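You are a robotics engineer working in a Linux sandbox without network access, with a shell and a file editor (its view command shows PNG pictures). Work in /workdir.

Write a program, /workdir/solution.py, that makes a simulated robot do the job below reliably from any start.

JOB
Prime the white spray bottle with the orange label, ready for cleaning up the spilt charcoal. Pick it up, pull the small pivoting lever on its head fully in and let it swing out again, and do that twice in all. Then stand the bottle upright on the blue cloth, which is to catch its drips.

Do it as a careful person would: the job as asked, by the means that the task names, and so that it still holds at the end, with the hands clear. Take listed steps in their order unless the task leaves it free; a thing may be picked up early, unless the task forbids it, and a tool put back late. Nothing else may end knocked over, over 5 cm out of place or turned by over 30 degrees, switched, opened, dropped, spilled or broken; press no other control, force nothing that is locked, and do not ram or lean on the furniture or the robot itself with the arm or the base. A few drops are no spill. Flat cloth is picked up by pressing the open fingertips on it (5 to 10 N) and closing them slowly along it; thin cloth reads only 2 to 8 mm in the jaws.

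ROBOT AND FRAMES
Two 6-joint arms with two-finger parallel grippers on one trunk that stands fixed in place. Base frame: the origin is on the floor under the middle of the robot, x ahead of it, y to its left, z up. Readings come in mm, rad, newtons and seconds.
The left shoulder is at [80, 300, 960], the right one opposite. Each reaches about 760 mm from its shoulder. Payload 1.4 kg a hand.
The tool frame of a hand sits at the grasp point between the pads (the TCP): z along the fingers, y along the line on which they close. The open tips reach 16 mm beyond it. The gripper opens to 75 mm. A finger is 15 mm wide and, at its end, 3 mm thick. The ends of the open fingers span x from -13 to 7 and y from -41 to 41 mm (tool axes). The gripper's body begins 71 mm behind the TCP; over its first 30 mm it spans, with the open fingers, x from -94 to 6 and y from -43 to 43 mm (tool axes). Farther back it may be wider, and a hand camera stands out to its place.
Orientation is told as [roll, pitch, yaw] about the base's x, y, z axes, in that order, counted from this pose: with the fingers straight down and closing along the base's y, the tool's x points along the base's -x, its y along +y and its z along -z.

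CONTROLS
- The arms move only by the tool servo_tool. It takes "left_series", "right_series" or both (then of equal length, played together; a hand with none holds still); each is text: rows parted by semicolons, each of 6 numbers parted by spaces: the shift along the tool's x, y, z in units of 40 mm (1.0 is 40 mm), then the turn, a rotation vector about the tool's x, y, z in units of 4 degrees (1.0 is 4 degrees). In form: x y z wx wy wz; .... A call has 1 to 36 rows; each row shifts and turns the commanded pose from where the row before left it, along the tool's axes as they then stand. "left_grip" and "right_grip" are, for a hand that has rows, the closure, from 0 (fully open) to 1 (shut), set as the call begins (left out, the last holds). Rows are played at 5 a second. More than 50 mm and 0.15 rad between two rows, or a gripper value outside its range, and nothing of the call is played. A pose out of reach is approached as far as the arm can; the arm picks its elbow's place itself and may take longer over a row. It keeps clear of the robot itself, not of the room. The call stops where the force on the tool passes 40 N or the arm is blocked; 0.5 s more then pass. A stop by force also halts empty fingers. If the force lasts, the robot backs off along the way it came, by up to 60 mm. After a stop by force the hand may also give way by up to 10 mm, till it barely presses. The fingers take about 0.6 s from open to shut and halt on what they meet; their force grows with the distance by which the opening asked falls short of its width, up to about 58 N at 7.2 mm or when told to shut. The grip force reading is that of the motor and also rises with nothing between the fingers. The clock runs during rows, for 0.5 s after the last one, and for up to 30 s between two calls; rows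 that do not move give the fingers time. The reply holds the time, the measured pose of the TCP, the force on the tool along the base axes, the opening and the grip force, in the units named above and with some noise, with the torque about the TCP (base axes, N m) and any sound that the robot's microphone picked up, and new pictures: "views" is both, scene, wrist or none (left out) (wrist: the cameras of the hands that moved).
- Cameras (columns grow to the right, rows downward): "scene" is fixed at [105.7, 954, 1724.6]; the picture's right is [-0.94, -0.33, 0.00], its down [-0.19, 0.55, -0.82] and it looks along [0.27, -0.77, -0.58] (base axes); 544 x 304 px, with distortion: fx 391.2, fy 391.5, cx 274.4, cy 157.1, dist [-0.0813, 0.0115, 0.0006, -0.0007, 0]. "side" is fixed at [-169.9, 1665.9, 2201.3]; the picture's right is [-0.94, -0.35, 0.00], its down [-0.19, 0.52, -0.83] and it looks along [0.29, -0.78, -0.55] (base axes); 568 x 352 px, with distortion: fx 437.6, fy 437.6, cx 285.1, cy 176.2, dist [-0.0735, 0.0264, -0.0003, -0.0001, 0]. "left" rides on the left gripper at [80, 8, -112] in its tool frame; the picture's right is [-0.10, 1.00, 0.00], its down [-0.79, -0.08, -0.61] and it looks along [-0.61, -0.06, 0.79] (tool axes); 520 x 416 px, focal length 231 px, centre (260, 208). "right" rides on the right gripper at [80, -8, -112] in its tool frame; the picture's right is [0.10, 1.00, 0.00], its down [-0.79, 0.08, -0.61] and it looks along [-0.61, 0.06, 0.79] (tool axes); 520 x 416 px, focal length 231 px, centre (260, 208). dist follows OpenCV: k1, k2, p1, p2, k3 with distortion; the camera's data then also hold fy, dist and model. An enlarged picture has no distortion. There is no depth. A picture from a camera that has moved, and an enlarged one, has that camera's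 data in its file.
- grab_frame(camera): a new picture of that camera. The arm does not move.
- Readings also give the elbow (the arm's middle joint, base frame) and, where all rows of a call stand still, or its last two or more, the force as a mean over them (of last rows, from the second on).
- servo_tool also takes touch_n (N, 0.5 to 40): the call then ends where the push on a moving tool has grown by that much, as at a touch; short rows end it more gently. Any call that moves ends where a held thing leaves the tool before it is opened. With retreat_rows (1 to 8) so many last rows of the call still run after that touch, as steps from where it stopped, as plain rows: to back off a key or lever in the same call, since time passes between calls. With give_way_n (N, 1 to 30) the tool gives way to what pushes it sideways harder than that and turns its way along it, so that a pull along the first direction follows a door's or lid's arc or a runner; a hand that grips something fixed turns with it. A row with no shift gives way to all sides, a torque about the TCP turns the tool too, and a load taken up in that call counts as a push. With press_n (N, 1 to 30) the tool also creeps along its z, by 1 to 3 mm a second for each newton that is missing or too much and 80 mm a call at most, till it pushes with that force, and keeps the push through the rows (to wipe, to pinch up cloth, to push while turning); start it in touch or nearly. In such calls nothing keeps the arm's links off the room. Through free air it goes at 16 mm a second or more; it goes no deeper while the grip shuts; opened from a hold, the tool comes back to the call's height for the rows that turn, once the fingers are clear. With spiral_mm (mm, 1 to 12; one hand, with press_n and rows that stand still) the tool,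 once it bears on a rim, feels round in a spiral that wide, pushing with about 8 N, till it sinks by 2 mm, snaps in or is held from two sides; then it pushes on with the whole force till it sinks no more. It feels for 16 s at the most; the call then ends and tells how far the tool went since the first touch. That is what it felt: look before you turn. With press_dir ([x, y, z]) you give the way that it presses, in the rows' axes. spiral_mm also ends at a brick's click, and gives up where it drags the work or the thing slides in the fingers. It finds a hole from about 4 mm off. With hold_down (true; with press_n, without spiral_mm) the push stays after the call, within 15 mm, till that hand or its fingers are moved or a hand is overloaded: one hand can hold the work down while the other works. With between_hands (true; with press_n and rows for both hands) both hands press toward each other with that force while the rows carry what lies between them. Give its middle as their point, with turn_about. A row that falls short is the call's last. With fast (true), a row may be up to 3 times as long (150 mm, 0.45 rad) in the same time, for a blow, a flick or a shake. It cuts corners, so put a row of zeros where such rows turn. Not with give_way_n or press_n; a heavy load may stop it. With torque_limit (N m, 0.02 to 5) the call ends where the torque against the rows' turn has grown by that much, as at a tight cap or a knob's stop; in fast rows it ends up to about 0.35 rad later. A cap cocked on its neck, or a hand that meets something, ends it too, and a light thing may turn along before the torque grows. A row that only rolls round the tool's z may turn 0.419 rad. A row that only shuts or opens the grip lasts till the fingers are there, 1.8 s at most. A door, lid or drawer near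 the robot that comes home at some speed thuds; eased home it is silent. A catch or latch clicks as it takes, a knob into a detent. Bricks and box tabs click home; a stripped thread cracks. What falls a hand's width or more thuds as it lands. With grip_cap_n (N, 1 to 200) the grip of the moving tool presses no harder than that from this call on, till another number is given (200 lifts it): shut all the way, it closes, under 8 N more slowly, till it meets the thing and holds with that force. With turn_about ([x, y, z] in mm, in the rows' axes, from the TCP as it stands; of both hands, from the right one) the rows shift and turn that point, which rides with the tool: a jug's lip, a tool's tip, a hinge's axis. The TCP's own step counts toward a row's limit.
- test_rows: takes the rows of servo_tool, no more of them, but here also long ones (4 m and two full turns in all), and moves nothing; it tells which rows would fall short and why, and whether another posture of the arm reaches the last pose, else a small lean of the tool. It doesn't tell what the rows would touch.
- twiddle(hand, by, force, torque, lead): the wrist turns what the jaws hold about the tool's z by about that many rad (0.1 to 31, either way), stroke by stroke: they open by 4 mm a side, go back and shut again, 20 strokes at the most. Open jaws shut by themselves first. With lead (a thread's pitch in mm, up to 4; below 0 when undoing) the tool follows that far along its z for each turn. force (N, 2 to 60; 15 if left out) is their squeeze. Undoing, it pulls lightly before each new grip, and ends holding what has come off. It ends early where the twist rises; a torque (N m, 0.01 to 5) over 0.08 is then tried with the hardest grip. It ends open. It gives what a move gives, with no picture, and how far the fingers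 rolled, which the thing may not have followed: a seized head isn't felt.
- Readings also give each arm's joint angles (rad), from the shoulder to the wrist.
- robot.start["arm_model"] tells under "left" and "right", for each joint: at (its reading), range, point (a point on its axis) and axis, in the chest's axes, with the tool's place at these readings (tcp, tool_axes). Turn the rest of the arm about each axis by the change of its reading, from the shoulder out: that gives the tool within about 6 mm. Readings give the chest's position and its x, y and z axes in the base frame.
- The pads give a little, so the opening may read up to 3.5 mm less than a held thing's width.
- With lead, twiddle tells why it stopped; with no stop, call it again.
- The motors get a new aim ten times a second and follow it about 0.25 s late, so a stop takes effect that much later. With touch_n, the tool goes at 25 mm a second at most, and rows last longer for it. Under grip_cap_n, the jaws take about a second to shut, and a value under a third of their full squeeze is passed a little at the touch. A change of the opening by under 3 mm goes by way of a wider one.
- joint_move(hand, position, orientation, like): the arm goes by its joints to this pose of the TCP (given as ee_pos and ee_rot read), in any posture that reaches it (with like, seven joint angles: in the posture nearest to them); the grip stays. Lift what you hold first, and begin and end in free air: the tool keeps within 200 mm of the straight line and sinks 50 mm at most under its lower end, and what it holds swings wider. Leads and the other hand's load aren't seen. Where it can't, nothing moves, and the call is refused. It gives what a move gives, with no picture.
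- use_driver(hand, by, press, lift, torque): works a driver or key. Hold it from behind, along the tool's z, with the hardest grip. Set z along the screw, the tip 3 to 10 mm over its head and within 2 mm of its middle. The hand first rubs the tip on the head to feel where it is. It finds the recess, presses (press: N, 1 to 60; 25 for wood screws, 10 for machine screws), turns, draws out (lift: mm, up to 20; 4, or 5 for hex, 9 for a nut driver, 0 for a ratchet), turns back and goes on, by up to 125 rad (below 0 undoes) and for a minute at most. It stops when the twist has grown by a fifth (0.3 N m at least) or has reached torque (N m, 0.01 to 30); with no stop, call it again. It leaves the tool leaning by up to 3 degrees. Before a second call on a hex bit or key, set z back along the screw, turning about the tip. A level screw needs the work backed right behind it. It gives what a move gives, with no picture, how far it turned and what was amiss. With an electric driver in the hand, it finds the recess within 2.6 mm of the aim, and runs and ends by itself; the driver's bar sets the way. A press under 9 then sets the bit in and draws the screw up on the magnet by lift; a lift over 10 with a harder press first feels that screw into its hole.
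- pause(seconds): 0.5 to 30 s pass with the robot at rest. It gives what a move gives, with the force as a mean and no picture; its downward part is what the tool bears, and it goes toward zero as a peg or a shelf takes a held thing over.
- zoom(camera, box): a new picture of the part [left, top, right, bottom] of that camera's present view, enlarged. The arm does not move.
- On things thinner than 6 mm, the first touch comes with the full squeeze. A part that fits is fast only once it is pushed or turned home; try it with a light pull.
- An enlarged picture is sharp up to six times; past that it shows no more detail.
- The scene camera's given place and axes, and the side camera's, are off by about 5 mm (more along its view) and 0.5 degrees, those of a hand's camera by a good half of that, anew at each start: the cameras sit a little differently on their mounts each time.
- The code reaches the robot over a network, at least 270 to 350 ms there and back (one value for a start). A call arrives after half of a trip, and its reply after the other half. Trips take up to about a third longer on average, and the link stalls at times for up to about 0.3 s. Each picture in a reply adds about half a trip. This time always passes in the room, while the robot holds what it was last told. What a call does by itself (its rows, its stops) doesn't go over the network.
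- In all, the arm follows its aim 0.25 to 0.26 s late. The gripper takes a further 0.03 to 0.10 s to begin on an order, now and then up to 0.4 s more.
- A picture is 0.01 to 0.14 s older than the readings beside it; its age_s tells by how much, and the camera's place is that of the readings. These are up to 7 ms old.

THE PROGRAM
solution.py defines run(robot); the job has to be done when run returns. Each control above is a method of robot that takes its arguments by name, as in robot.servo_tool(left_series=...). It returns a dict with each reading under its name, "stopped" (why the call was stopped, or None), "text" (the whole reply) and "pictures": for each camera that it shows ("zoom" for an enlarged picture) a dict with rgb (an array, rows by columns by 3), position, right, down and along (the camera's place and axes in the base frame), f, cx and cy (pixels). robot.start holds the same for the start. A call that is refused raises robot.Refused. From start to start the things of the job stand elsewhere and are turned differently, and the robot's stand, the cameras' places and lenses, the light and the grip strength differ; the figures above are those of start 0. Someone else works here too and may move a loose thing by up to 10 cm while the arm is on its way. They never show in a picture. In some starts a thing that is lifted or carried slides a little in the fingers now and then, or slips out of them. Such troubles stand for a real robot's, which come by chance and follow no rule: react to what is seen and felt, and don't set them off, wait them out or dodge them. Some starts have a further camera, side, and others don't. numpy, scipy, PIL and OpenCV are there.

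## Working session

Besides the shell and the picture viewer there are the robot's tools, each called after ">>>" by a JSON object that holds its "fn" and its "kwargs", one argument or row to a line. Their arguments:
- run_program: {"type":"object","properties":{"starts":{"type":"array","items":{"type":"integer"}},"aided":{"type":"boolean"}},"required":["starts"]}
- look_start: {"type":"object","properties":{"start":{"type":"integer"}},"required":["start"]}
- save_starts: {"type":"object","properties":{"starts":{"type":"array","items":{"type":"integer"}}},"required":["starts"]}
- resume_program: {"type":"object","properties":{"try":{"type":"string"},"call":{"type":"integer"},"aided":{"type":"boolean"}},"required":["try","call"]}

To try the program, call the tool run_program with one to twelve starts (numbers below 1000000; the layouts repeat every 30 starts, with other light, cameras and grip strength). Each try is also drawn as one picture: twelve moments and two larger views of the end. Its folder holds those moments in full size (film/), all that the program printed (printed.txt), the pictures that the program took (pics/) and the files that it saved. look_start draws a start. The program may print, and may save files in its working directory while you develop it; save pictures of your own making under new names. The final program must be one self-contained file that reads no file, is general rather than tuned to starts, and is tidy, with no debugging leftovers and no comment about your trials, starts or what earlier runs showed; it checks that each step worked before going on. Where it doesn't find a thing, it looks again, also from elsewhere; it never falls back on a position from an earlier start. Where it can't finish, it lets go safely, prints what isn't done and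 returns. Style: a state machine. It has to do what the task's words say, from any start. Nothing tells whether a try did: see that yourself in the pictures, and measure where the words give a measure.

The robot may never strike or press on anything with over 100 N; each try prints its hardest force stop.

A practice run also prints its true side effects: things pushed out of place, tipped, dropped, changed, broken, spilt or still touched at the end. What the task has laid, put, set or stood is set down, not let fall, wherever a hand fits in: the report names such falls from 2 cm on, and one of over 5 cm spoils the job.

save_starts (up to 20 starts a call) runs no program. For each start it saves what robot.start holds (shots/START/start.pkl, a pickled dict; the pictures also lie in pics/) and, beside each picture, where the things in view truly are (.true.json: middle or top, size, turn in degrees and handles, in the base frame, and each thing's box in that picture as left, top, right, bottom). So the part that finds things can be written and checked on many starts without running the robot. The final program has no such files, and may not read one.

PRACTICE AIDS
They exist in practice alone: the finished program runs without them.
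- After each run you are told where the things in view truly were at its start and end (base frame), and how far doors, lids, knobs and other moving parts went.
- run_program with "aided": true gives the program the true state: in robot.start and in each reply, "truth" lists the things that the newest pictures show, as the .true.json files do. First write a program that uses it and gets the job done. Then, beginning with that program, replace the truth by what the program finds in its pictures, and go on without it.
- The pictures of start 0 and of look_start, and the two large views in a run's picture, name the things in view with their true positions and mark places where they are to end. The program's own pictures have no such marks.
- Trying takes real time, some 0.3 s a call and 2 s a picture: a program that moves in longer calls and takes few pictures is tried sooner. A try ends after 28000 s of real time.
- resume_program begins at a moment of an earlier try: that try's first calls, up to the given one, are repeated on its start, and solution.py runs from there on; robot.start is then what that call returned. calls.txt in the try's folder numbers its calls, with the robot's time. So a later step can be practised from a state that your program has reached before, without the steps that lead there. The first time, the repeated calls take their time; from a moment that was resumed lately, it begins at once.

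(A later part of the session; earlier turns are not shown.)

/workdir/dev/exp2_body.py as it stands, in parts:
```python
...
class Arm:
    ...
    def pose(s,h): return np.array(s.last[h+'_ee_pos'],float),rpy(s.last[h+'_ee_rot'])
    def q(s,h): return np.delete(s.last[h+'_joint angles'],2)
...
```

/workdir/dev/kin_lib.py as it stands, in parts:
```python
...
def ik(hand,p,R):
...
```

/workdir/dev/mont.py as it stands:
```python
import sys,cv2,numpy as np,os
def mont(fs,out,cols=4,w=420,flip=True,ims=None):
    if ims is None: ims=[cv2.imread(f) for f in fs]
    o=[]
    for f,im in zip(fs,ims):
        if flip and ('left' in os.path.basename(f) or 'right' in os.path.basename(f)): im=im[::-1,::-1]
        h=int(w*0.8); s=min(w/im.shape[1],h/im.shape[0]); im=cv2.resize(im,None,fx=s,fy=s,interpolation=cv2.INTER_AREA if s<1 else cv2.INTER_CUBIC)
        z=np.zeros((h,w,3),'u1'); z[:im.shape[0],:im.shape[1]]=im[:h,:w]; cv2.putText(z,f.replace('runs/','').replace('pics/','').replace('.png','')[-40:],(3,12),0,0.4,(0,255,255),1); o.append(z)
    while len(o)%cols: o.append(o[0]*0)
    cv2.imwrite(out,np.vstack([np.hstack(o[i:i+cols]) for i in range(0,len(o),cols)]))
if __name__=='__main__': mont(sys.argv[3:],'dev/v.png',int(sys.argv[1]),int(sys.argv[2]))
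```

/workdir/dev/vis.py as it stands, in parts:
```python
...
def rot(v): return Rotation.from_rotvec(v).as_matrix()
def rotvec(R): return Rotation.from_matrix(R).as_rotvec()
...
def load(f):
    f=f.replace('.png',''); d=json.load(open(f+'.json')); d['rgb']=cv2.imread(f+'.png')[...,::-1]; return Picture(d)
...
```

>>> {"fn": "run_program", "kwargs": {
  "starts": [0,17],
  "aided": true
}}

```text
start 0: the program ran to its end; ended at 94 s after 55 calls; force stops 0; side effects: none; picture: runs/006_start0/film.png
truly, at the start (base frame, mm): spray bottle middle [583.0, -126.0, 1045.0], turned -152.0 degrees; spray bottle trigger middle [616.0, -109.0, 1135.0], turned to -0.0 degrees (shut 0.0, open 20.0); face cloth middle [572.0, 78.0, 913.0], its own corners [[441.0, 199.0, 913.0], [449.0, -44.0, 914.0], [695.0, -37.0, 913.0], [687.0, 205.0, 914.0]], 100% lying open; pill box's Monday lid middle [422.0, 446.0, 784.0], turned to -0.0 degrees (shut 0.0, open 125.0); pill box's Tuesday lid middle [448.0, 445.0, 784.0], turned to -0.0 degrees (shut 0.0, open 125.0); pill box's Wednesday lid middle [474.0, 443.0, 784.0], turned to -0.0 degrees (shut 0.0, open 125.0); pill box's Thursday lid middle [500.0, 441.0, 784.0], turned to -0.0 degrees (shut 0.0, open 125.0); pill box middle [500.0, 442.0, 771.0], turned -4.0 degrees; pill box's Friday lid middle [526.0, 439.0, 784.0], turned to -0.0 degrees (shut 0.0, open 125.0); pill box's Saturday lid middle [552.0, 437.0, 784.0], turned to -0.0 degrees (shut 0.0, open 125.0); pill box's Sunday lid middle [578.0, 436.0, 784.0], turned to -0.0 degrees (shut 0.0, open 125.0); kitchen scale tare button middle [450.0, 581.0, 779.0], slid to -0.0 (shut 0.0, open 2.0); kitchen scale middle [540.0, 630.0,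 769.0], turned -94.0 degrees
truly, at the end (base frame, mm): spray bottle middle [460.0, -37.0, 1047.0], turned -141.0 degrees; spray bottle trigger middle [488.0, -21.0, 1139.0], turned to -0.0 degrees (shut 0.0, open 20.0); face cloth middle [568.0, 86.0, 913.0], its own corners [[447.0, 217.0, 913.0], [438.0, -26.0, 911.0], [680.0, -40.0, 913.0], [693.0, 202.0, 914.0]], 100% lying open; tumbler middle [770.0, -20.0, 956.0], turned -90.0 degrees; top sink unit drawer middle [626.0, 2.0, 779.0], slid to 0.0 (shut 0.0, open 475.0)
truly, parts that move: spray bottle trigger turns from 0 (shut) to 20 (open) degrees: -0 at the start, -0 to 20 on the way, -0 at the end; pill box's Monday lid turns from 0 (shut) to 125 (open) degrees: -0 at the start, -0 to -0 on the way, -0 at the end; pill box's Tuesday lid turns from 0 (shut) to 125 (open) degrees: -0 at the start, -0 to -0 on the way, -0 at the end; pill box's Wednesday lid turns from 0 (shut) to 125 (open) degrees: -0 at the start, -0 to -0 on the way, -0 at the end; pill box's Thursday lid turns from 0 (shut) to 125 (open) degrees: -0 at the start, -0 to -0 on the way, -0 at the end; pill box's Friday lid turns from 0 (shut) to 125 (open) degrees: -0 at the start, -0 to -0 on the way, -0 at the end; pill box's Saturday lid turns from 0 (shut) to 125 (open) degrees: -0 at the start, -0 to -0 on the way, -0 at the end; pill box's Sunday lid turns from 0 (shut) to 125 (open) degrees: -0 at the start, -0 to -0 on the way, -0 at the end
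ight  right 0.7 0.92 0.86 tcp in bottle [-127.5   -2.5  278.4] rot [-1.9 -1.5 -1.3]
sight  right 0.74 0.82 0.77 tcp in bottle [-53.4   2.6 261.8] rot [ 1.8 -5.1  1.5]
sight  right 0.73 0.67 0.57 tcp in bottle [  3.5   0.9 249.3] rot [-1.1  3.3 -0.3]
sight  right 0.73 0.66 0.78 tcp in bottle [  7.   -0.8 256.6] rot [-0.7  0.9  0.5]
open 23.8 58.0 [-5.1, -1.8, 0.4]
sight  right 0.72 0.61 0.61 tcp in bottle [  5.1  -0.3 256.6] rot [-1.1  2.6 -0.9]
[-5.0, -1.4, -9.8]
sight lifted right 0.66 0.65 0.64 tcp in bottle [  4.9  -1.2 256.6] rot [-0.6  1.  -0.2]
sight carried right 0.69 0.67 0.62 tcp in bottle [ 6.900e+00 -2.000e-01  2.573e+02] rot [ 1.  -1.1  0.2]
margin -0.06935609848870672
sight  left 0.29 0.68 0.67 tcp in bottle [ 12.5  89.5 222.6] rot [5.  4.8 1. ]
sight  left 0.33 0.62 0.74 tcp in bottle [ 11.9  44.2 206.3] rot [-0.8 -1.  -1.2]
sight  left 0.37 0.51 0.68 tcp in bottle [ 15.1  37.  202.3] rot [ 0.   0.2 -0.1]
sight  left 0.26 0.46 0.56 tcp in bottle [ 15.2   2.2 206.6] rot [ 0.6 -0.6 -0.3]
sight  left 0.25 0.36 0.58 tcp in bottle [ 15.9   1.5 205.2] rot [ 0.  -0.3 -0.4]
66 66.1 0.1 [-1.4, 1.7, -0.1] [4.1, 1.9, -5.2] 23.8 None -0.0 []
62 62.9 3.9 [-0.7, 0.8, 0.5] [3.3, 2.2, -6.3] 23.8 None -0.0 []
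58 62.3 5.1 [2.1, -0.7, 0.6] [2.2, 2.1, 1.5] 23.9 stopped in row 2 (left hand): the held thing left the tool; the commanded pose is now the measured one 0.2 []
54 55.0 9.0 [1.2, -0.9, 0.3] [0.5, -0.8, 0.5] 23.8 stopped in row 4 (left hand): the held thing left the tool; the commanded pose is now the measured one 13.3 []
50 51.9 10.7 [0.1, 0.1, 0.4] [0.5, 0.5, -0.2] 23.8 None 18.6 []
46 50.1 37.4 [0.4, 1.1, -0.6] [0.1, -0.3, -0.4] 23.8 None 20.0 []
0 49.7 56.0 [-1.8, -0.6, 0.7] [-0.7, 0.7, -0.2] 23.8 None 20.0 []
75 74.8 0.1 [-0.4, 0.1, 0.4] [-0.5, 0.7, 0.8] 23.8 None -0.0 []
0 48.9 57.5 [-1.0, 0.3, 0.5] [0.7, 0.6, 0.0] 23.8 None 20.0 []
75 74.8 0.1 [-0.6, 0.4, 0.1] [1.1, -0.1, -0.5] 23.8 None -0.0 []
sight after right 0.27 0.34 0.51 tcp in bottle [ 6.300e+00 -2.000e-01  2.573e+02] rot [ 1.7 -2.1  0.5]
[493.6, 2.1, 1164.2] [2.6, 1.5, 6.0] [-0.3, 0.42, -0.05]
[494.2, 2.7, 1163.7] [2.5, 1.8, 7.5] [-0.39, 0.56, -0.04]
[494.0, 3.9, 1162.7] [1.5, 0.2, 8.0] [-0.34, 0.6, 0.01]
[494.9, 3.5, 1162.3] [-0.9, 0.8, 7.3] [-0.3, 0.51, -0.05]
[494.9, 3.8, 1161.5] [0.7, 0.8, 7.6] [-0.28, 0.46, -0.03]
[496.5, 4.3, 1160.8] [1.2, 2.2, 9.6] [-0.29, 0.53, -0.06]
[495.2, 4.8, 1160.1] [0.5, 0.8, 9.4] [-0.31, 0.54, -0.08]
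[495.6, 5.1, 1159.5] [0.9, 0.0, 9.1] [-0.26, 0.52, -0.05]

start 17: the program ran to its end; ended at 87 s after 55 calls; force stops 0; side effects: none; picture: runs/006_start17/film.png
truly, at the start (base frame, mm): spray bottle middle [524.0, -162.0, 1045.0], turned 22.0 degrees; spray bottle trigger middle [490.0, -176.0, 1135.0], turned to -0.0 degrees (shut 0.0, open 20.0); face cloth middle [572.0, 128.0, 913.0], its own corners [[441.0, 249.0, 913.0], [449.0, 6.0, 914.0], [695.0, 13.0, 913.0], [687.0, 255.0, 914.0]], 100% lying open; pill box's Monday lid middle [422.0, 496.0, 784.0], turned to -0.0 degrees (shut 0.0, open 125.0); pill box's Tuesday lid middle [448.0, 495.0, 784.0], turned to -0.0 degrees (shut 0.0, open 125.0); pill box's Wednesday lid middle [474.0, 493.0, 784.0], turned to -0.0 degrees (shut 0.0, open 125.0); pill box's Thursday lid middle [500.0, 491.0, 784.0], turned to -0.0 degrees (shut 0.0, open 125.0); pill box middle [500.0, 492.0, 771.0], turned -4.0 degrees; pill box's Friday lid middle [526.0, 489.0, 784.0], turned to -0.0 degrees (shut 0.0, open 125.0); pill box's Saturday lid middle [552.0, 487.0, 784.0], turned to -0.0 degrees (shut 0.0, open 125.0); pill box's Sunday lid middle [578.0, 486.0, 784.0], turned to -0.0 degrees (shut 0.0, open 125.0); top sink unit drawer middle [626.0, 52.0, 779.0], slid to 0.0 (shut 0.0, open 475.0)
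truly, at the end (base frame, mm): spray bottle middle [505.0, -16.0, 1045.0], turned 35.0 degrees; spray bottle trigger middle [475.0, -37.0, 1135.0], turned to -0.0 degrees (shut 0.0, open 20.0); face cloth middle [573.0, 129.0, 913.0], its own corners [[441.0, 249.0, 913.0], [465.0, 7.0, 913.0], [695.0, 13.0, 913.0], [687.0, 255.0, 914.0]], 100% lying open; top sink unit drawer middle [626.0, 52.0, 779.0], slid to 0.0 (shut 0.0, open 475.0)
truly, parts that move: spray bottle trigger turns from 0 (shut) to 20 (open) degrees: -0 at the start, -0 to 20 on the way, -0 at the end; pill box's Monday lid turns from 0 (shut) to 125 (open) degrees: -0 at the start, -0 to -0 on the way, -0 at the end; pill box's Tuesday lid turns from 0 (shut) to 125 (open) degrees: -0 at the start, -0 to -0 on the way, -0 at the end; pill box's Wednesday lid turns from 0 (shut) to 125 (open) degrees: -0 at the start, -0 to -0 on the way, -0 at the end; pill box's Thursday lid turns from 0 (shut) to 125 (open) degrees: -0 at the start, -0 to -0 on the way, -0 at the end; pill box's Friday lid turns from 0 (shut) to 125 (open) degrees: -0 at the start, -0 to -0 on the way, -0 at the end; pill box's Saturday lid turns from 0 (shut) to 125 (open) degrees: -0 at the start, -0 to -0 on the way, -0 at the end; pill box's Sunday lid turns from 0 (shut) to 125 (open) degrees: -0 at the start, -0 to -0 on the way, -0 at the end
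0.68 0.89 0.87 tcp in bottle [118.    3.9 260.7] rot [-0.1 -1.4  2.7]
sight  right 0.74 0.95 0.8 tcp in bottle [ 65.9  -4.5 257.9] rot [ 0.1  0.2 -0. ]
sight  right 0.68 0.56 0.62 tcp in bottle [ 2.000e-01 -2.400e+00  2.517e+02] rot [ 0.9 -0.8 -0.6]
sight  right 0.7 0.58 0.68 tcp in bottle [ -1.7  -0.9 257.7] rot [-0.4  0.9  0. ]
open 24.2 58.5 [1.3, -1.5, 1.9]
sight  right 0.7 0.62 0.57 tcp in bottle [-2.000e-01  1.000e+00  2.564e+02] rot [0.2 0.1 0.2]
[-2.6, -0.9, -10.6]
sight lifted right 0.73 0.61 0.64 tcp in bottle [ -2.7   1.6 256.8] rot [-0.3 -0.2  0.9]
sight carried right 0.64 0.54 0.43 tcp in bottle [ -2.1   1.4 256.4] rot [ 0.  -0.4 -0.6]
margin 0.1891845742865823
sight  left 0.5 0.73 0.82 tcp in bottle [ -1.9 -79.5 192.7] rot [-3.4 -3.2 -0.9]
sight  left 0.63 0.71 0.65 tcp in bottle [ 18.2 -38.2 205.2] rot [-1.1  0.   0.5]
sight  left 0.62 0.63 0.69 tcp in bottle [ 15.6 -36.6 204.5] rot [-0.   0.   0.1]
sight  left 0.47 0.44 0.47 tcp in bottle [ 13.6 -11.1 207.1] rot [-0.6 -0.1 -1. ]
sight  left 0.44 0.32 0.37 tcp in bottle [ 11.3  -5.5 198.3] rot [ 1.8 -0.1 -1.4]
66 66.0 0.2 [-2.8, 2.1, -0.7] [-1.3, -0.6, -7.9] 24.2 None -0.0 []
62 63.1 6.3 [-2.5, 3.2, 0.0] [-0.6, -1.6, -8.3] 24.2 None 0.0 []
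58 61.8 6.2 [0.3, -0.1, 0.4] [3.1, 0.8, -0.8] 24.3 stopped in row 2 (left hand): the held thing left the tool; the commanded pose is now the measured one 2.5 []
54 67.0 0.1 [-0.7, 0.0, -1.3] [-0.3, 0.9, -0.1] 24.2 stopped in row 2 (left hand): the held thing left the tool; the commanded pose is now the measured one -0.0 []
50 53.1 24.4 [-1.2, 0.0, 0.5] [0.5, 0.1, -1.6] 24.2 None 20.0 []
46 52.5 56.2 [1.5, -1.2, -0.7] [0.2, 0.9, -1.1] 24.2 None 20.0 []
0 52.5 56.3 [0.9, -0.6, 1.1] [1.6, 0.5, -1.2] 24.2 None 20.0 []
75 74.7 0.1 [-0.6, -0.9, -1.1] [0.4, 0.2, -0.9] 24.2 None -0.0 []
0 52.7 57.9 [-0.3, -0.6, 0.1] [0.8, 0.0, -0.5] 24.2 None 20.0 []
75 74.7 0.0 [-1.6, -1.1, -1.0] [0.8, 0.4, -1.5] 24.2 None -0.0 []
sight after right 0.24 0.28 0.38 tcp in bottle [ -7.6   2.2 256.3] rot [ 2.9 -5.1  1.9]
[497.0, -7.4, 1176.5] [4.5, 3.3, 6.8] [-0.29, 0.4, -0.02]
[500.0, -5.5, 1175.9] [2.4, 0.9, 4.9] [-0.15, 0.19, -0.01]
[499.2, -5.8, 1175.2] [1.7, 1.0, 5.9] [-0.14, 0.19, -0.03]
[500.5, -4.9, 1173.9] [4.1, 0.9, 7.3] [-0.2, 0.22, -0.03]
[499.0, -5.7, 1173.3] [1.0, 1.5, 8.4] [-0.24, 0.37, -0.05]
[500.3, -4.7, 1172.1] [1.1, -0.4, 7.6] [-0.16, 0.37, 0.01]
[498.9, -6.8, 1171.5] [0.2, 0.4, 9.0] [-0.24, 0.48, -0.01]
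[498.3, -5.9, 1170.6] [0.8, -0.3, 10.3] [-0.32, 0.55, 0.04]
```

View /workdir/runs/006_start0/film.png

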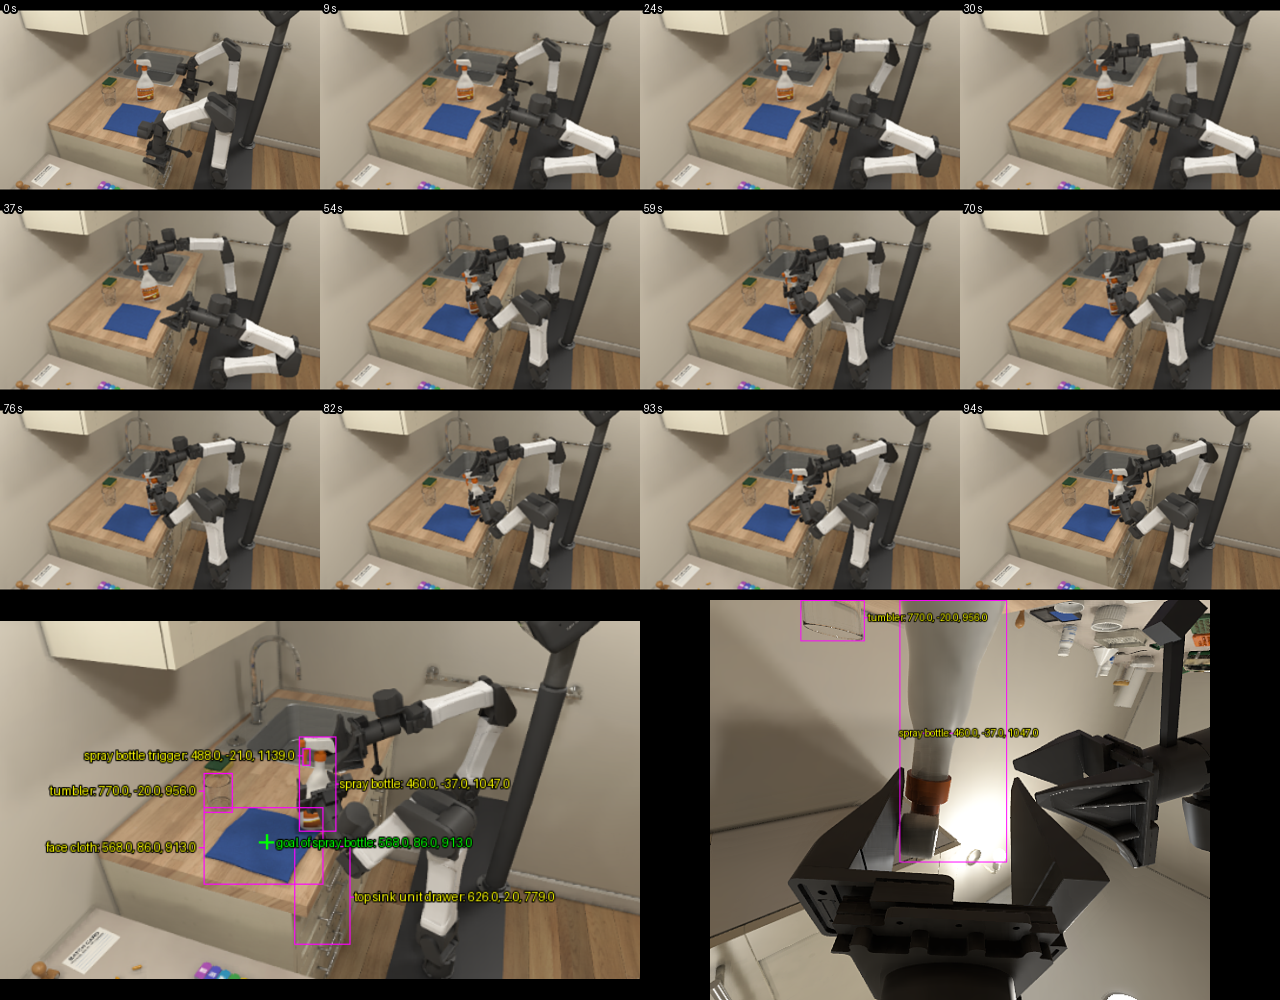

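```bash
cd /workdir; ls runs/006_start0/pics runs/006_start17/pics | grep png | tr '\n' ' '; cat runs/006_start0/calls.txt | sed -n 14,55p | cut -c1-60 | tr '\n' ';'
```

```text
000_left.png 000_right.png 000_scene.png 000_side.png 009_right.png 011_right.png 013_right.png 016_right.png 018_right.png 022_right.png 024_right.png 028_left.png 030_left.png 033_left.png 035_left.png 037_left.png 038_zoom.png 039_zoom.png 043_left.png 049_left.png 050_left.png 051_left.png 053_left.png 054_zoom.png 055_right.png 000_left.png 000_right.png 000_scene.png 000_side.png 008_right.png 011_right.png 013_right.png 015_right.png 018_right.png 021_right.png 024_right.png 028_left.png 030_left.png 032_left.png 035_left.png 037_left.png 038_zoom.png 039_zoom.png 043_left.png 048_left.png 049_left.png 051_left.png 052_left.png 053_zoom.png 054_right.png 14 33.1 s grab_frame;15 34.7 s servo_tool;16 36.5 s pause;17 36.9 s grab_frame;18 39.2 s servo_tool;19 39.6 s grab_frame;20 48.0 s servo_tool;21 50.1 s servo_tool;22 50.5 s grab_frame;23 52.0 s servo_tool;24 52.4 s grab_frame;25 53.7 s servo_tool;26 54.1 s grab_frame;27 55.6 s servo_tool;28 56.0 s grab_frame;29 57.3 s servo_tool;30 57.7 s grab_frame;31 58.4 s zoom;32 59.0 s zoom;33 61.1 s servo_tool;34 62.8 s servo_tool;35 64.1 s servo_tool;36 66.0 s servo_tool;37 67.9 s servo_tool;38 69.8 s servo_tool;39 71.5 s servo_tool;40 73.6 s servo_tool;41 75.6 s servo_tool;42 77.8 s servo_tool;43 78.3 s zoom;44 78.9 s grab_frame;45 80.6 s servo_tool;46 81.7 s servo_tool;47 82.8 s servo_tool;48 83.9 s servo_tool;49 85.1 s servo_tool;50 86.1 s servo_tool;51 87.3 s servo_tool;52 88.4 s servo_tool;53 89.5 s servo_tool;54 91.8 s servo_tool;55 93.4 s servo_tool;
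```

```bash
cd /workdir; for d in 006_start0 006_start17; do for f in runs/$d/pics/0[1-9]*_right.json; do python3 -c "
import json,sys,numpy as np; j=json.load(open('$f')); print('$f'[5:],j['position'],round(np.degrees(np.arcsin(j['along'][2])),1))"; done; done; python3 dev/mont.py 4 470 runs/006_start0/pics/{018_right,037_left,049_left,039_zoom}.png runs/006_start17/pics/{018_right,037_left,049_left,038_zoom}.png runs/006_start0/pics/{055_right,038_zoom}.png runs/006_start17/pics/{054_right,039_zoom}.png
```

```text
006_start0/pics/011_right.json [439.3, -210.5, 1094.3] 29.8
006_start0/pics/013_right.json [500.8, -185.0, 1079.0] 35.0
006_start0/pics/016_right.json [499.9, -184.8, 1089.9] 32.6
006_start0/pics/018_right.json [499.5, -185.2, 1090.2] 32.4
006_start0/pics/022_right.json [490.4, -187.8, 1113.7] 23.6
006_start0/pics/024_right.json [407.7, -83.5, 1122.0] 25.6
006_start0/pics/055_right.json [404.3, -85.7, 1115.1] 23.3
006_start17/pics/011_right.json [354.7, -238.6, 1108.2] 30.4
006_start17/pics/013_right.json [415.9, -217.4, 1102.4] 30.8
006_start17/pics/015_right.json [418.7, -215.8, 1104.6] 32.2
006_start17/pics/018_right.json [418.5, -215.9, 1103.6] 32.2
006_start17/pics/021_right.json [405.8, -218.8, 1128.6] 23.2
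006_start17/pics/024_right.json [402.7, -82.7, 1150.3] 26.5
006_start17/pics/054_right.json [401.1, -91.6, 1132.2] 21.2
```

View /workdir/dev/v.png

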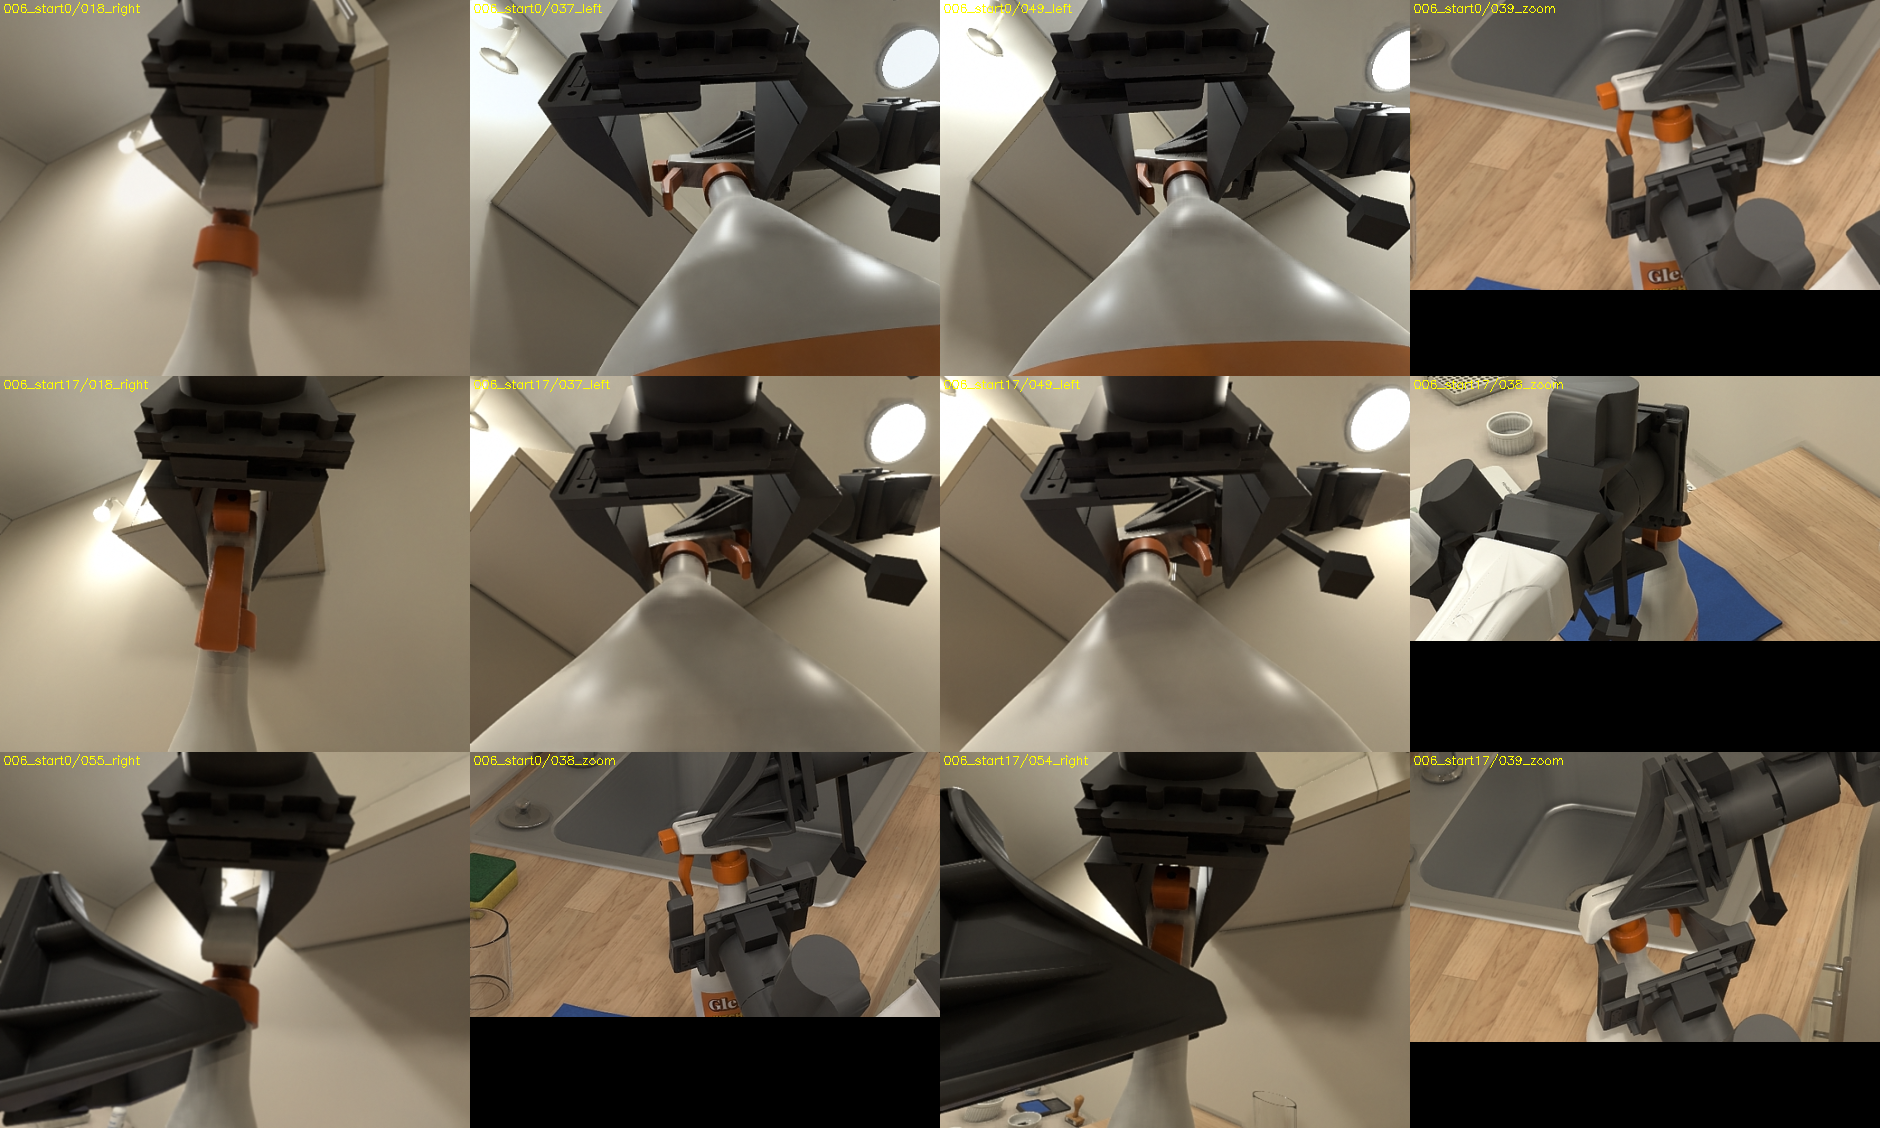

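```bash
cd /workdir; sed -n 11,15p runs/006_start0/calls.txt; cat > dev/exp4_body.py <<'E'
def run(robot):
    a=Arm(robot); h='right'; p0,Ra=a.pose(h); ax=np.cross([0,0,1],Ra[:,2]); ax/=np.linalg.norm(ax)
    def show(l):
        p,R=a.pose(h); r=a.last
        print(l,np.round(p-p0,1),'dip %.1f'%np.degrees(rotvec(R@Ra.T)@ax),r['right_wrist_force'],r['right_torque'],r['stopped'] or '')
    def mv(dz,dp=0,n=2,still=0,**k):
        p,R=a.pose(h)
        row=np.r_[R.T@[0,0,dz]/40,R.T@ax*dp/4]/n
        a.last=robot.servo_tool(right_series=';'.join([' '.join('%.5f'%v for v in row)]*n+['0 0 0 0 0 0']*still),**k); show((dz,dp,k))
    show('start')
    for i in range(6): mv(20)
    for i in range(3): mv(0)
    a.last=robot.pause(seconds=2); show('pause')
    mv(0,-5); mv(0,-5); mv(0)
    mv(10);mv(-10);mv(-10);mv(-10);mv(0)
    for i in range(12): mv(-10,still=3)
    mv(0);mv(0)
    print(a.last['text'][:300])
    a.last=robot.servo_tool(right_series='0 0 0 0 0 0;'*4+'0 0 0 0 0 0',right_grip=0); show('open')
    mv(0)
E
(cat dev/kin_lib.py dev/vis.py; sed '/^def run/,$d' dev/exp2_body.py; cat dev/exp4_body.py) > solution.py
```

```text
11 29.7 s servo_tool
12 30.1 s grab_frame
13 32.6 s servo_tool
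14 33.1 s grab_frame
15 34.7 s servo_tool
```

>>> {"fn": "resume_program", "kwargs": {
  "try": "runs/006_start0",
  "call": 13
}}

```text
start 0: the program ran to its end; ended at 87 s after 34 calls; force stops 0; side effects: none; picture: runs/007_start0/film.png
truly, at the start (base frame, mm): spray bottle middle [583.0, -126.0, 1045.0], turned -152.0 degrees; spray bottle trigger middle [616.0, -109.0, 1135.0], turned to -0.0 degrees (shut 0.0, open 20.0); face cloth middle [572.0, 78.0, 913.0], its own corners [[441.0, 199.0, 913.0], [449.0, -44.0, 914.0], [695.0, -37.0, 913.0], [687.0, 205.0, 914.0]], 100% lying open; pill box's Monday lid middle [422.0, 446.0, 784.0], turned to -0.0 degrees (shut 0.0, open 125.0); pill box's Tuesday lid middle [448.0, 445.0, 784.0], turned to -0.0 degrees (shut 0.0, open 125.0); pill box's Wednesday lid middle [474.0, 443.0, 784.0], turned to -0.0 degrees (shut 0.0, open 125.0); pill box's Thursday lid middle [500.0, 441.0, 784.0], turned to -0.0 degrees (shut 0.0, open 125.0); pill box middle [500.0, 442.0, 771.0], turned -4.0 degrees; pill box's Friday lid middle [526.0, 439.0, 784.0], turned to -0.0 degrees (shut 0.0, open 125.0); pill box's Saturday lid middle [552.0, 437.0, 784.0], turned to -0.0 degrees (shut 0.0, open 125.0); pill box's Sunday lid middle [578.0, 436.0, 784.0], turned to -0.0 degrees (shut 0.0, open 125.0); kitchen scale tare button middle [450.0, 581.0, 779.0], slid to -0.0 (shut 0.0, open 2.0); kitchen scale middle [540.0, 630.0, 769.0], turned -94.0 degrees
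truly, at the end (base frame, mm): spray bottle middle [594.0, -113.0, 1045.0], turned -151.0 degrees; spray bottle trigger middle [626.0, -96.0, 1135.0], turned to -0.0 degrees (shut 0.0, open 20.0); face cloth middle [572.0, 78.0, 913.0], its own corners [[441.0, 199.0, 913.0], [449.0, -44.0, 914.0], [695.0, -37.0, 913.0], [687.0, 205.0, 914.0]], 100% lying open; tumbler middle [770.0, -20.0, 956.0], turned -90.0 degrees; sponge middle [880.0, -210.0, 926.0]; top sink unit drawer middle [626.0, 2.0, 779.0], slid to 0.0 (shut 0.0, open 475.0); pill box's Monday lid middle [422.0, 446.0, 784.0], turned to -0.0 degrees (shut 0.0, open 125.0); pill box's Tuesday lid middle [448.0, 445.0, 784.0], turned to -0.0 degrees (shut 0.0, open 125.0)
truly, parts that move: spray bottle trigger turns from 0 (shut) to 20 (open) degrees: -0 at the start, -0 to -0 on the way, -0 at the end; pill box's Monday lid turns from 0 (shut) to 125 (open) degrees: -0 at the start, -0 to -0 on the way, -0 at the end; pill box's Tuesday lid turns from 0 (shut) to 125 (open) degrees: -0 at the start, -0 to -0 on the way, -0 at the end; pill box's Wednesday lid turns from 0 (shut) to 125 (open) degrees: -0 at the start, -0 to -0 on the way, -0 at the end; pill box's Thursday lid turns from 0 (shut) to 125 (open) degrees: -0 at the start, -0 to -0 on the way, -0 at the end; pill box's Friday lid turns from 0 (shut) to 125 (open) degrees: -0 at the start, -0 to -0 on the way, -0 at the end; pill box's Saturday lid turns from 0 (shut) to 125 (open) degrees: -0 at the start, -0 to -0 on the way, -0 at the end; pill box's Sunday lid turns from 0 (shut) to 125 (open) degrees: -0 at the start, -0 to -0 on the way, -0 at the end
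) [-12.2  -3.4  49.1] dip 12.1 [-9.6, -2.8, -15.5] [0.19, -0.4, 0.06] 
(0, 0, {}) [-12.2  -3.4  49.3] dip 12.1 [-6.7, -2.3, -12.1] [0.16, -0.34, 0.0] 
(0, 0, {}) [-12.2  -3.4  49.3] dip 12.1 [-6.9, -2.3, -12.9] [0.19, -0.37, 0.02] 
(0, 0, {}) [-12.2  -3.4  49.4] dip 12.1 [-5.5, -1.7, -12.7] [0.17, -0.38, 0.06] 
pause [-12.1  -3.3  49.5] dip 12.0 [-6.0, -2.2, -12.1] [0.15, -0.41, 0.03] 
(0, -5, {}) [-2.4 -1.3 25.2] dip 10.3 [9.8, 3.3, -1.9] [-0.03, -0.17, -0.01] 
(0, -5, {}) [-1.8 -0.3 26.5] dip 5.3 [7.9, 1.9, -3.8] [-0.02, -0.15, 0.01] 
(0, 0, {}) [-1.7 -0.5 26.3] dip 5.3 [7.0, 2.7, -4.0] [-0.02, -0.19, -0.05] 
(10, 0, {}) [-3.8 -1.4 28.3] dip 5.9 [-1.9, -0.2, -11.3] [0.02, -0.28, -0.01] 
(-10, 0, {}) [-2.6 -1.  28.1] dip 5.3 [12.3, 3.9, 0.1] [-0.07, -0.05, -0.02] 
(-10, 0, {}) [-1.2 -0.8 16.8] dip 5.5 [11.3, 3.3, -0.5] [-0.07, -0.04, -0.05] 
(-10, 0, {}) [0.4 0.4 7.1] dip 5.6 [6.5, 2.1, -4.0] [-0.05, -0.14, 0.0] 
(0, 0, {}) [0.4 0.4 7. ] dip 5.6 [5.3, 1.8, -4.1] [-0.04, -0.16, -0.02] 
(-10, 0, {}) [2.4 0.8 4.4] dip 4.3 [6.9, 1.6, -2.7] [-0.03, -0.1, -0.05] 
(-10, 0, {}) [4.1 1.6 3.8] dip 2.9 [5.7, 1.5, -2.5] [-0.07, -0.09, -0.05] 
(-10, 0, {}) [5.1 2.2 3.1] dip 1.3 [5.6, 2.2, -2.0] [-0.12, 0.02, 0.03] 
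(-10, 0, {}) [6.4 2.8 2.3] dip -0.2 [5.1, 0.4, -0.7] [-0.16, 0.14, 0.01] 
(-10, 0, {}) [7.8 3.3 2.2] dip -1.7 [6.1, 2.0, 0.4] [-0.31, 0.47, -0.06] 
(-10, 0, {}) [6.6 3.1 2.1] dip -3.0 [4.9, 1.4, 0.4] [-0.29, 0.52, -0.05] 
(-10, 0, {}) [7.4 3.7 1.6] dip -4.3 [3.4, 1.6, 2.1] [-0.28, 0.56, -0.03] 
(-10, 0, {}) [8.  4.  0.8] dip -6.0 [3.7, 1.6, 2.6] [-0.25, 0.53, -0.09] 
(-10, 0, {}) [8.3 4.3 0.3] dip -7.4 [2.4, 1.5, 4.0] [-0.21, 0.59, -0.06] 
(-10, 0, {}) [ 8.1  5.1 -0.2] dip -9.0 [2.7, 1.1, 3.6] [-0.18, 0.65, -0.07] 
(-10, 0, {}) [ 7.6  5.1 -0.6] dip -10.6 [2.8, 0.6, 3.9] [-0.2, 0.61, 0.0] 
(-10, 0, {}) [ 6.9  5.2 -1.2] dip -12.2 [2.0, 0.8, 4.6] [-0.13, 0.6, -0.04] 
(0, 0, {}) [ 6.8  5.2 -1.2] dip -12.2 [2.7, 1.4, 4.0] [-0.12, 0.59, -0.02] 
(0, 0, {}) [ 6.8  5.2 -1.2] dip -12.2 [2.8, 0.9, 5.0] [-0.09, 0.6, -0.05] 
clock: 83.1
left_ee_pos: [330.0, 300.0, 1152.0]
left_ee_rot: [3.142, -1.565, 3.14]
left_wrist_force: [-0.3, -0.4, 1.0]
left_mean force: [0.34, -0.41, 0.31]
left_torque: [0.04, 0.04, -0.02]
left_opening: 75.3
left_gripper_force: 0.0
left_joint angles: [-0.003, -1.014, 0.0, 2.438, 0.141, 1.567, 0.0]
l
open [  6.    4.1 -10.5] dip -11.0 [-1.1, -0.7, 1.7] [0.04, 0.0, -0.03] 
(0, 0, {}) [  6.1   4.  -10.6] dip -11.0 [-1.4, 0.5, 1.2] [0.06, 0.04, -0.04]
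```

```bash
cd /workdir; head -8 runs/007_start0/printed.txt
```

```text
start [0. 0. 0.] dip 0.0 [-4.8, -1.8, -0.5] [0.17, -0.2, 0.03] 
(20, 0, {}) [ 1.8 -0.3  1.5] dip 2.6 [-1.8, 0.3, -0.9] [0.15, -0.43, -0.06] 
(20, 0, {}) [-0.4  0.1  2.7] dip 5.8 [-6.3, -2.3, -5.4] [0.15, -0.31, 0.04] 
(20, 0, {}) [-2.9 -0.8  3.8] dip 9.2 [-7.1, -1.7, -11.7] [0.16, -0.33, 0.05] 
(20, 0, {}) [-7.  -2.1  3.7] dip 12.7 [-11.6, -3.4, -16.1] [0.22, -0.41, 0.08] 
(20, 0, {}) [-9.8 -3.1 28.5] dip 12.1 [-8.9, -1.2, -14.8] [0.18, -0.43, 0.01] 
(20, 0, {}) [-12.2  -3.4  49.1] dip 12.1 [-9.6, -2.8, -15.5] [0.19, -0.4, 0.06] 
(0, 0, {}) [-12.2  -3.4  49.3] dip 12.1 [-6.7, -2.3, -12.1] [0.16, -0.34, 0.0] 
```

```bash
cd /workdir; cat > dev/exp4_body.py <<'E'
def run(robot):
    a=Arm(robot); h='right'; p0,Ra=a.pose(h); ax=np.cross([0,0,1],Ra[:,2]); ax/=np.linalg.norm(ax)
    cmd=[p0.copy(),Ra.copy()]
    def show(l):
        p,R=a.pose(h); r=a.last
        print(l,np.round(p-p0,1),'dip %.1f'%np.degrees(rotvec(R@Ra.T)@ax),'dq',np.round(np.degrees(a.q(h)-ik(h,*cmd)),1),r['right_wrist_force'],r['stopped'] or '')
    def mv(dz,dp=0,n=2,still=0,**k):
        rows=[]
        for i in range(n):
            R=cmd[1]; rows.append(np.r_[R.T@[0,0,dz]/40,R.T@ax*dp/4]/n)
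            cmd[0]=cmd[0]+[0,0,dz/n]; cmd[1]=rot(ax*np.radians(dp/n))@R
        a.last=robot.servo_tool(right_series=';'.join([' '.join('%.5f'%v for v in row) for row in rows]+['0 0 0 0 0 0']*still),**k); show((dz,dp))
    show('start')
    mv(40,-6,4); mv(40,-6,4); mv(20); mv(20); mv(0,-5); mv(0,5); mv(0,5); mv(0,-5); mv(-10); mv(-10); mv(-10); mv(10); mv(10); mv(10);mv(-50,0,5)
    mv(-20,3,3);mv(-20,3,3);mv(-20,3,3);mv(-20,3,3)
    a.last=robot.servo_tool(right_series='0 0 0 0 0 0;'*4+'0 0 0 0 0 0',right_grip=0); show('open')
E
(cat dev/kin_lib.py dev/vis.py; sed '/^def run/,$d' dev/exp2_body.py; cat dev/exp4_body.py) > solution.py
```

```text
(no output)
```

>>> {"fn": "resume_program", "kwargs": {
  "try": "runs/006_start0",
  "call": 13
}}

```text
start 0: the program ran to its end; ended at 63 s after 20 calls; force stops 0; side effects: none; picture: runs/008_start0/film.png
truly, at the start (base frame, mm): spray bottle middle [583.0, -126.0, 1045.0], turned -152.0 degrees; spray bottle trigger middle [616.0, -109.0, 1135.0], turned to -0.0 degrees (shut 0.0, open 20.0); face cloth middle [572.0, 78.0, 913.0], its own corners [[441.0, 199.0, 913.0], [449.0, -44.0, 914.0], [695.0, -37.0, 913.0], [687.0, 205.0, 914.0]], 100% lying open; pill box's Monday lid middle [422.0, 446.0, 784.0], turned to -0.0 degrees (shut 0.0, open 125.0); pill box's Tuesday lid middle [448.0, 445.0, 784.0], turned to -0.0 degrees (shut 0.0, open 125.0); pill box's Wednesday lid middle [474.0, 443.0, 784.0], turned to -0.0 degrees (shut 0.0, open 125.0); pill box's Thursday lid middle [500.0, 441.0, 784.0], turned to -0.0 degrees (shut 0.0, open 125.0); pill box middle [500.0, 442.0, 771.0], turned -4.0 degrees; pill box's Friday lid middle [526.0, 439.0, 784.0], turned to -0.0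 degrees (shut 0.0, open 125.0); pill box's Saturday lid middle [552.0, 437.0, 784.0], turned to -0.0 degrees (shut 0.0, open 125.0); pill box's Sunday lid middle [578.0, 436.0, 784.0], turned to -0.0 degrees (shut 0.0, open 125.0); kitchen scale tare button middle [450.0, 581.0, 779.0], slid to -0.0 (shut 0.0, open 2.0); kitchen scale middle [540.0, 630.0, 769.0], turned -94.0 degrees
truly, at the end (base frame, mm): spray bottle middle [578.0, -119.0, 1045.0], turned -151.0 degrees; spray bottle trigger middle [610.0, -101.0, 1135.0], turned to -0.0 degrees (shut 0.0, open 20.0); face cloth middle [572.0, 78.0, 913.0], its own corners [[441.0, 199.0, 913.0], [449.0, -44.0, 914.0], [695.0, -37.0, 913.0], [687.0, 205.0, 914.0]], 100% lying open; tumbler middle [770.0, -20.0, 956.0], turned -90.0 degrees; sponge middle [880.0, -210.0, 926.0]; top sink unit drawer middle [626.0, 2.0, 779.0], slid to 0.0 (shut 0.0, open 475.0); pill box's Monday lid middle [422.0, 446.0, 784.0], turned to -0.0 degrees (shut 0.0, open 125.0); pill box's Tuesday lid middle [448.0, 445.0, 784.0], turned to -0.0 degrees (shut 0.0, open 125.0)
truly, parts that move: spray bottle trigger turns from 0 (shut) to 20 (open) degrees: -0 at the start, -0 to -0 on the way, -0 at the end; pill box's Monday lid turns from 0 (shut) to 125 (open) degrees: -0 at the start, -0 to -0 on the way, -0 at the end; pill box's Tuesday lid turns from 0 (shut) to 125 (open) degrees: -0 at the start, -0 to -0 on the way, -0 at the end; pill box's Wednesday lid turns from 0 (shut) to 125 (open) degrees: -0 at the start, -0 to -0 on the way, -0 at the end; pill box's Thursday lid turns from 0 (shut) to 125 (open) degrees: -0 at the start, -0 to -0 on the way, -0 at the end; pill box's Friday lid turns from 0 (shut) to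 125 (open) degrees: -0 at the start, -0 to -0 on the way, -0 at the end; pill box's Saturday lid turns from 0 (shut) to 125 (open) degrees: -0 at the start, -0 to -0 on the way, -0 at the end; pill box's Sunday lid turns from 0 (shut) to 125 (open) degrees: -0 at the start, -0 to -0 on the way, -0 at the end
start [0. 0. 0.] dip 0.0 dq [ 0.  -0.1  0.1 -0.   0.   0. ] [-4.8, -1.8, -0.5] 
(40, -6) [ 0.9 -1.   1.3] dip 0.3 dq [ 0.1  1.2  1.3  4.   0.2 -1.1] [-4.7, -0.2, -2.2] 
(40, -6) [4.  1.6 2.8] dip 0.7 dq [ 0.3  2.5  2.2  8.3  0.5 -0.8] [-12.3, -3.9, -9.9] 
(20, 0) [5.2 1.2 9.1] dip 2.9 dq [ 0.2  2.7  3.   9.5  0.5 -0.8] [-1.9, -0.2, -10.1] 
(20, 0) [ 7.1  1.5 34.2] dip 2.2 dq [ 0.2  2.5  2.8  9.1  0.5 -0.8] [-9.1, -2.3, -13.7] 
(0, -5) [9.9 3.4 1.6] dip 3.7 dq [ 0.2  4.3  1.7 15.2  0.2 -1.2] [-0.6, 0.0, -1.1] stopped in row 2 (right hand): the arm was blocked; the commanded pose is now the measured one
(0, 5) [11.8  3.6  1.9] dip 7.3 dq [ 0.2  5.1  1.9 12.6  0.4 -0.9] [-5.3, -1.8, -6.9] 
(0, 5) [12.2  3.5  1.1] dip 12.4 dq [ 0.2  6.4  0.7 12.9  0.3 -0.6] [-8.7, -2.5, -9.4] 
(0, -5) [13.4  3.2  2.4] dip 8.0 dq [ 0.2  6.1  0.2 14.4  0.2 -1.2] [7.7, 1.9, 4.5] 
(-10, 0) [10.4  2.5  1.8] dip 6.7 dq [ 0.2  5.2  0.2 13.8  0.4 -1.2] [4.4, 1.3, 2.7] 
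(-10, 0) [7.7 1.7 1.2] dip 5.2 dq [ 0.2  4.2  0.8 12.6  0.2 -1.2] [4.5, 1.7, 3.7] 
(-10, 0) [5.  1.1 0.3] dip 3.9 dq [ 0.2  3.4  1.  11.8  0.2 -1.2] [1.7, 0.8, 2.3] 
(10, 0) [6.9 1.9 0.7] dip 4.4 dq [ 0.2  3.7  2.4 10.7  0.2 -1.2] [-5.3, -0.6, -5.1] 
(10, 0) [11.   3.4  1.4] dip 5.5 dq [ 0.2  4.7  2.2 11.1  0.2 -1.2] [-5.2, -1.4, -6.6] 
(10, 0) [12.   3.3  2. ] dip 7.3 dq [ 0.2  5.3  1.9 12.6  0.2 -1.2] [-5.7, -2.0, -7.7] 
(-50, 0) [ 1.3  0.2 -1. ] dip 0.8 dq [ 0.1  2.1  1.2 10.   0.2 -1.1] [4.6, 0.7, 6.1] 
(-20, 3) [-1.9  0.4 -2.1] dip 0.4 dq [ 0.2  1.2  1.3  7.1  0.3 -0.5] [3.4, 1.0, 6.2] 
(-20, 3) [-2.8  0.  -2.7] dip 0.4 dq [ 0.1  0.6  0.7  5.2 -0.2 -0.1] [4.1, 1.0, 7.3] 
(-20, 3) [-6.2  1.6 -0.5] dip -0.8 dq [ 0.1 -0.6  1.2  1.8 -0.4  0.4] [0.5, 0.1, -0.2] stopped in row 3 (right hand): the arm was blocked; the commanded pose is now the measured one
(-20, 3) [-6.4  1.9 -1.4] dip -0.6 dq [ 0.1 -1.3  0.3  0.4 -0.6  1. ] [-1.9, -0.7, 1.4] 
open [ -7.9   1.1 -12.8] dip 1.6 dq [ 0.1 -1.2  0.7  2.1 -0.6  0.6] [-0.4, -0.7, 1.2]
```

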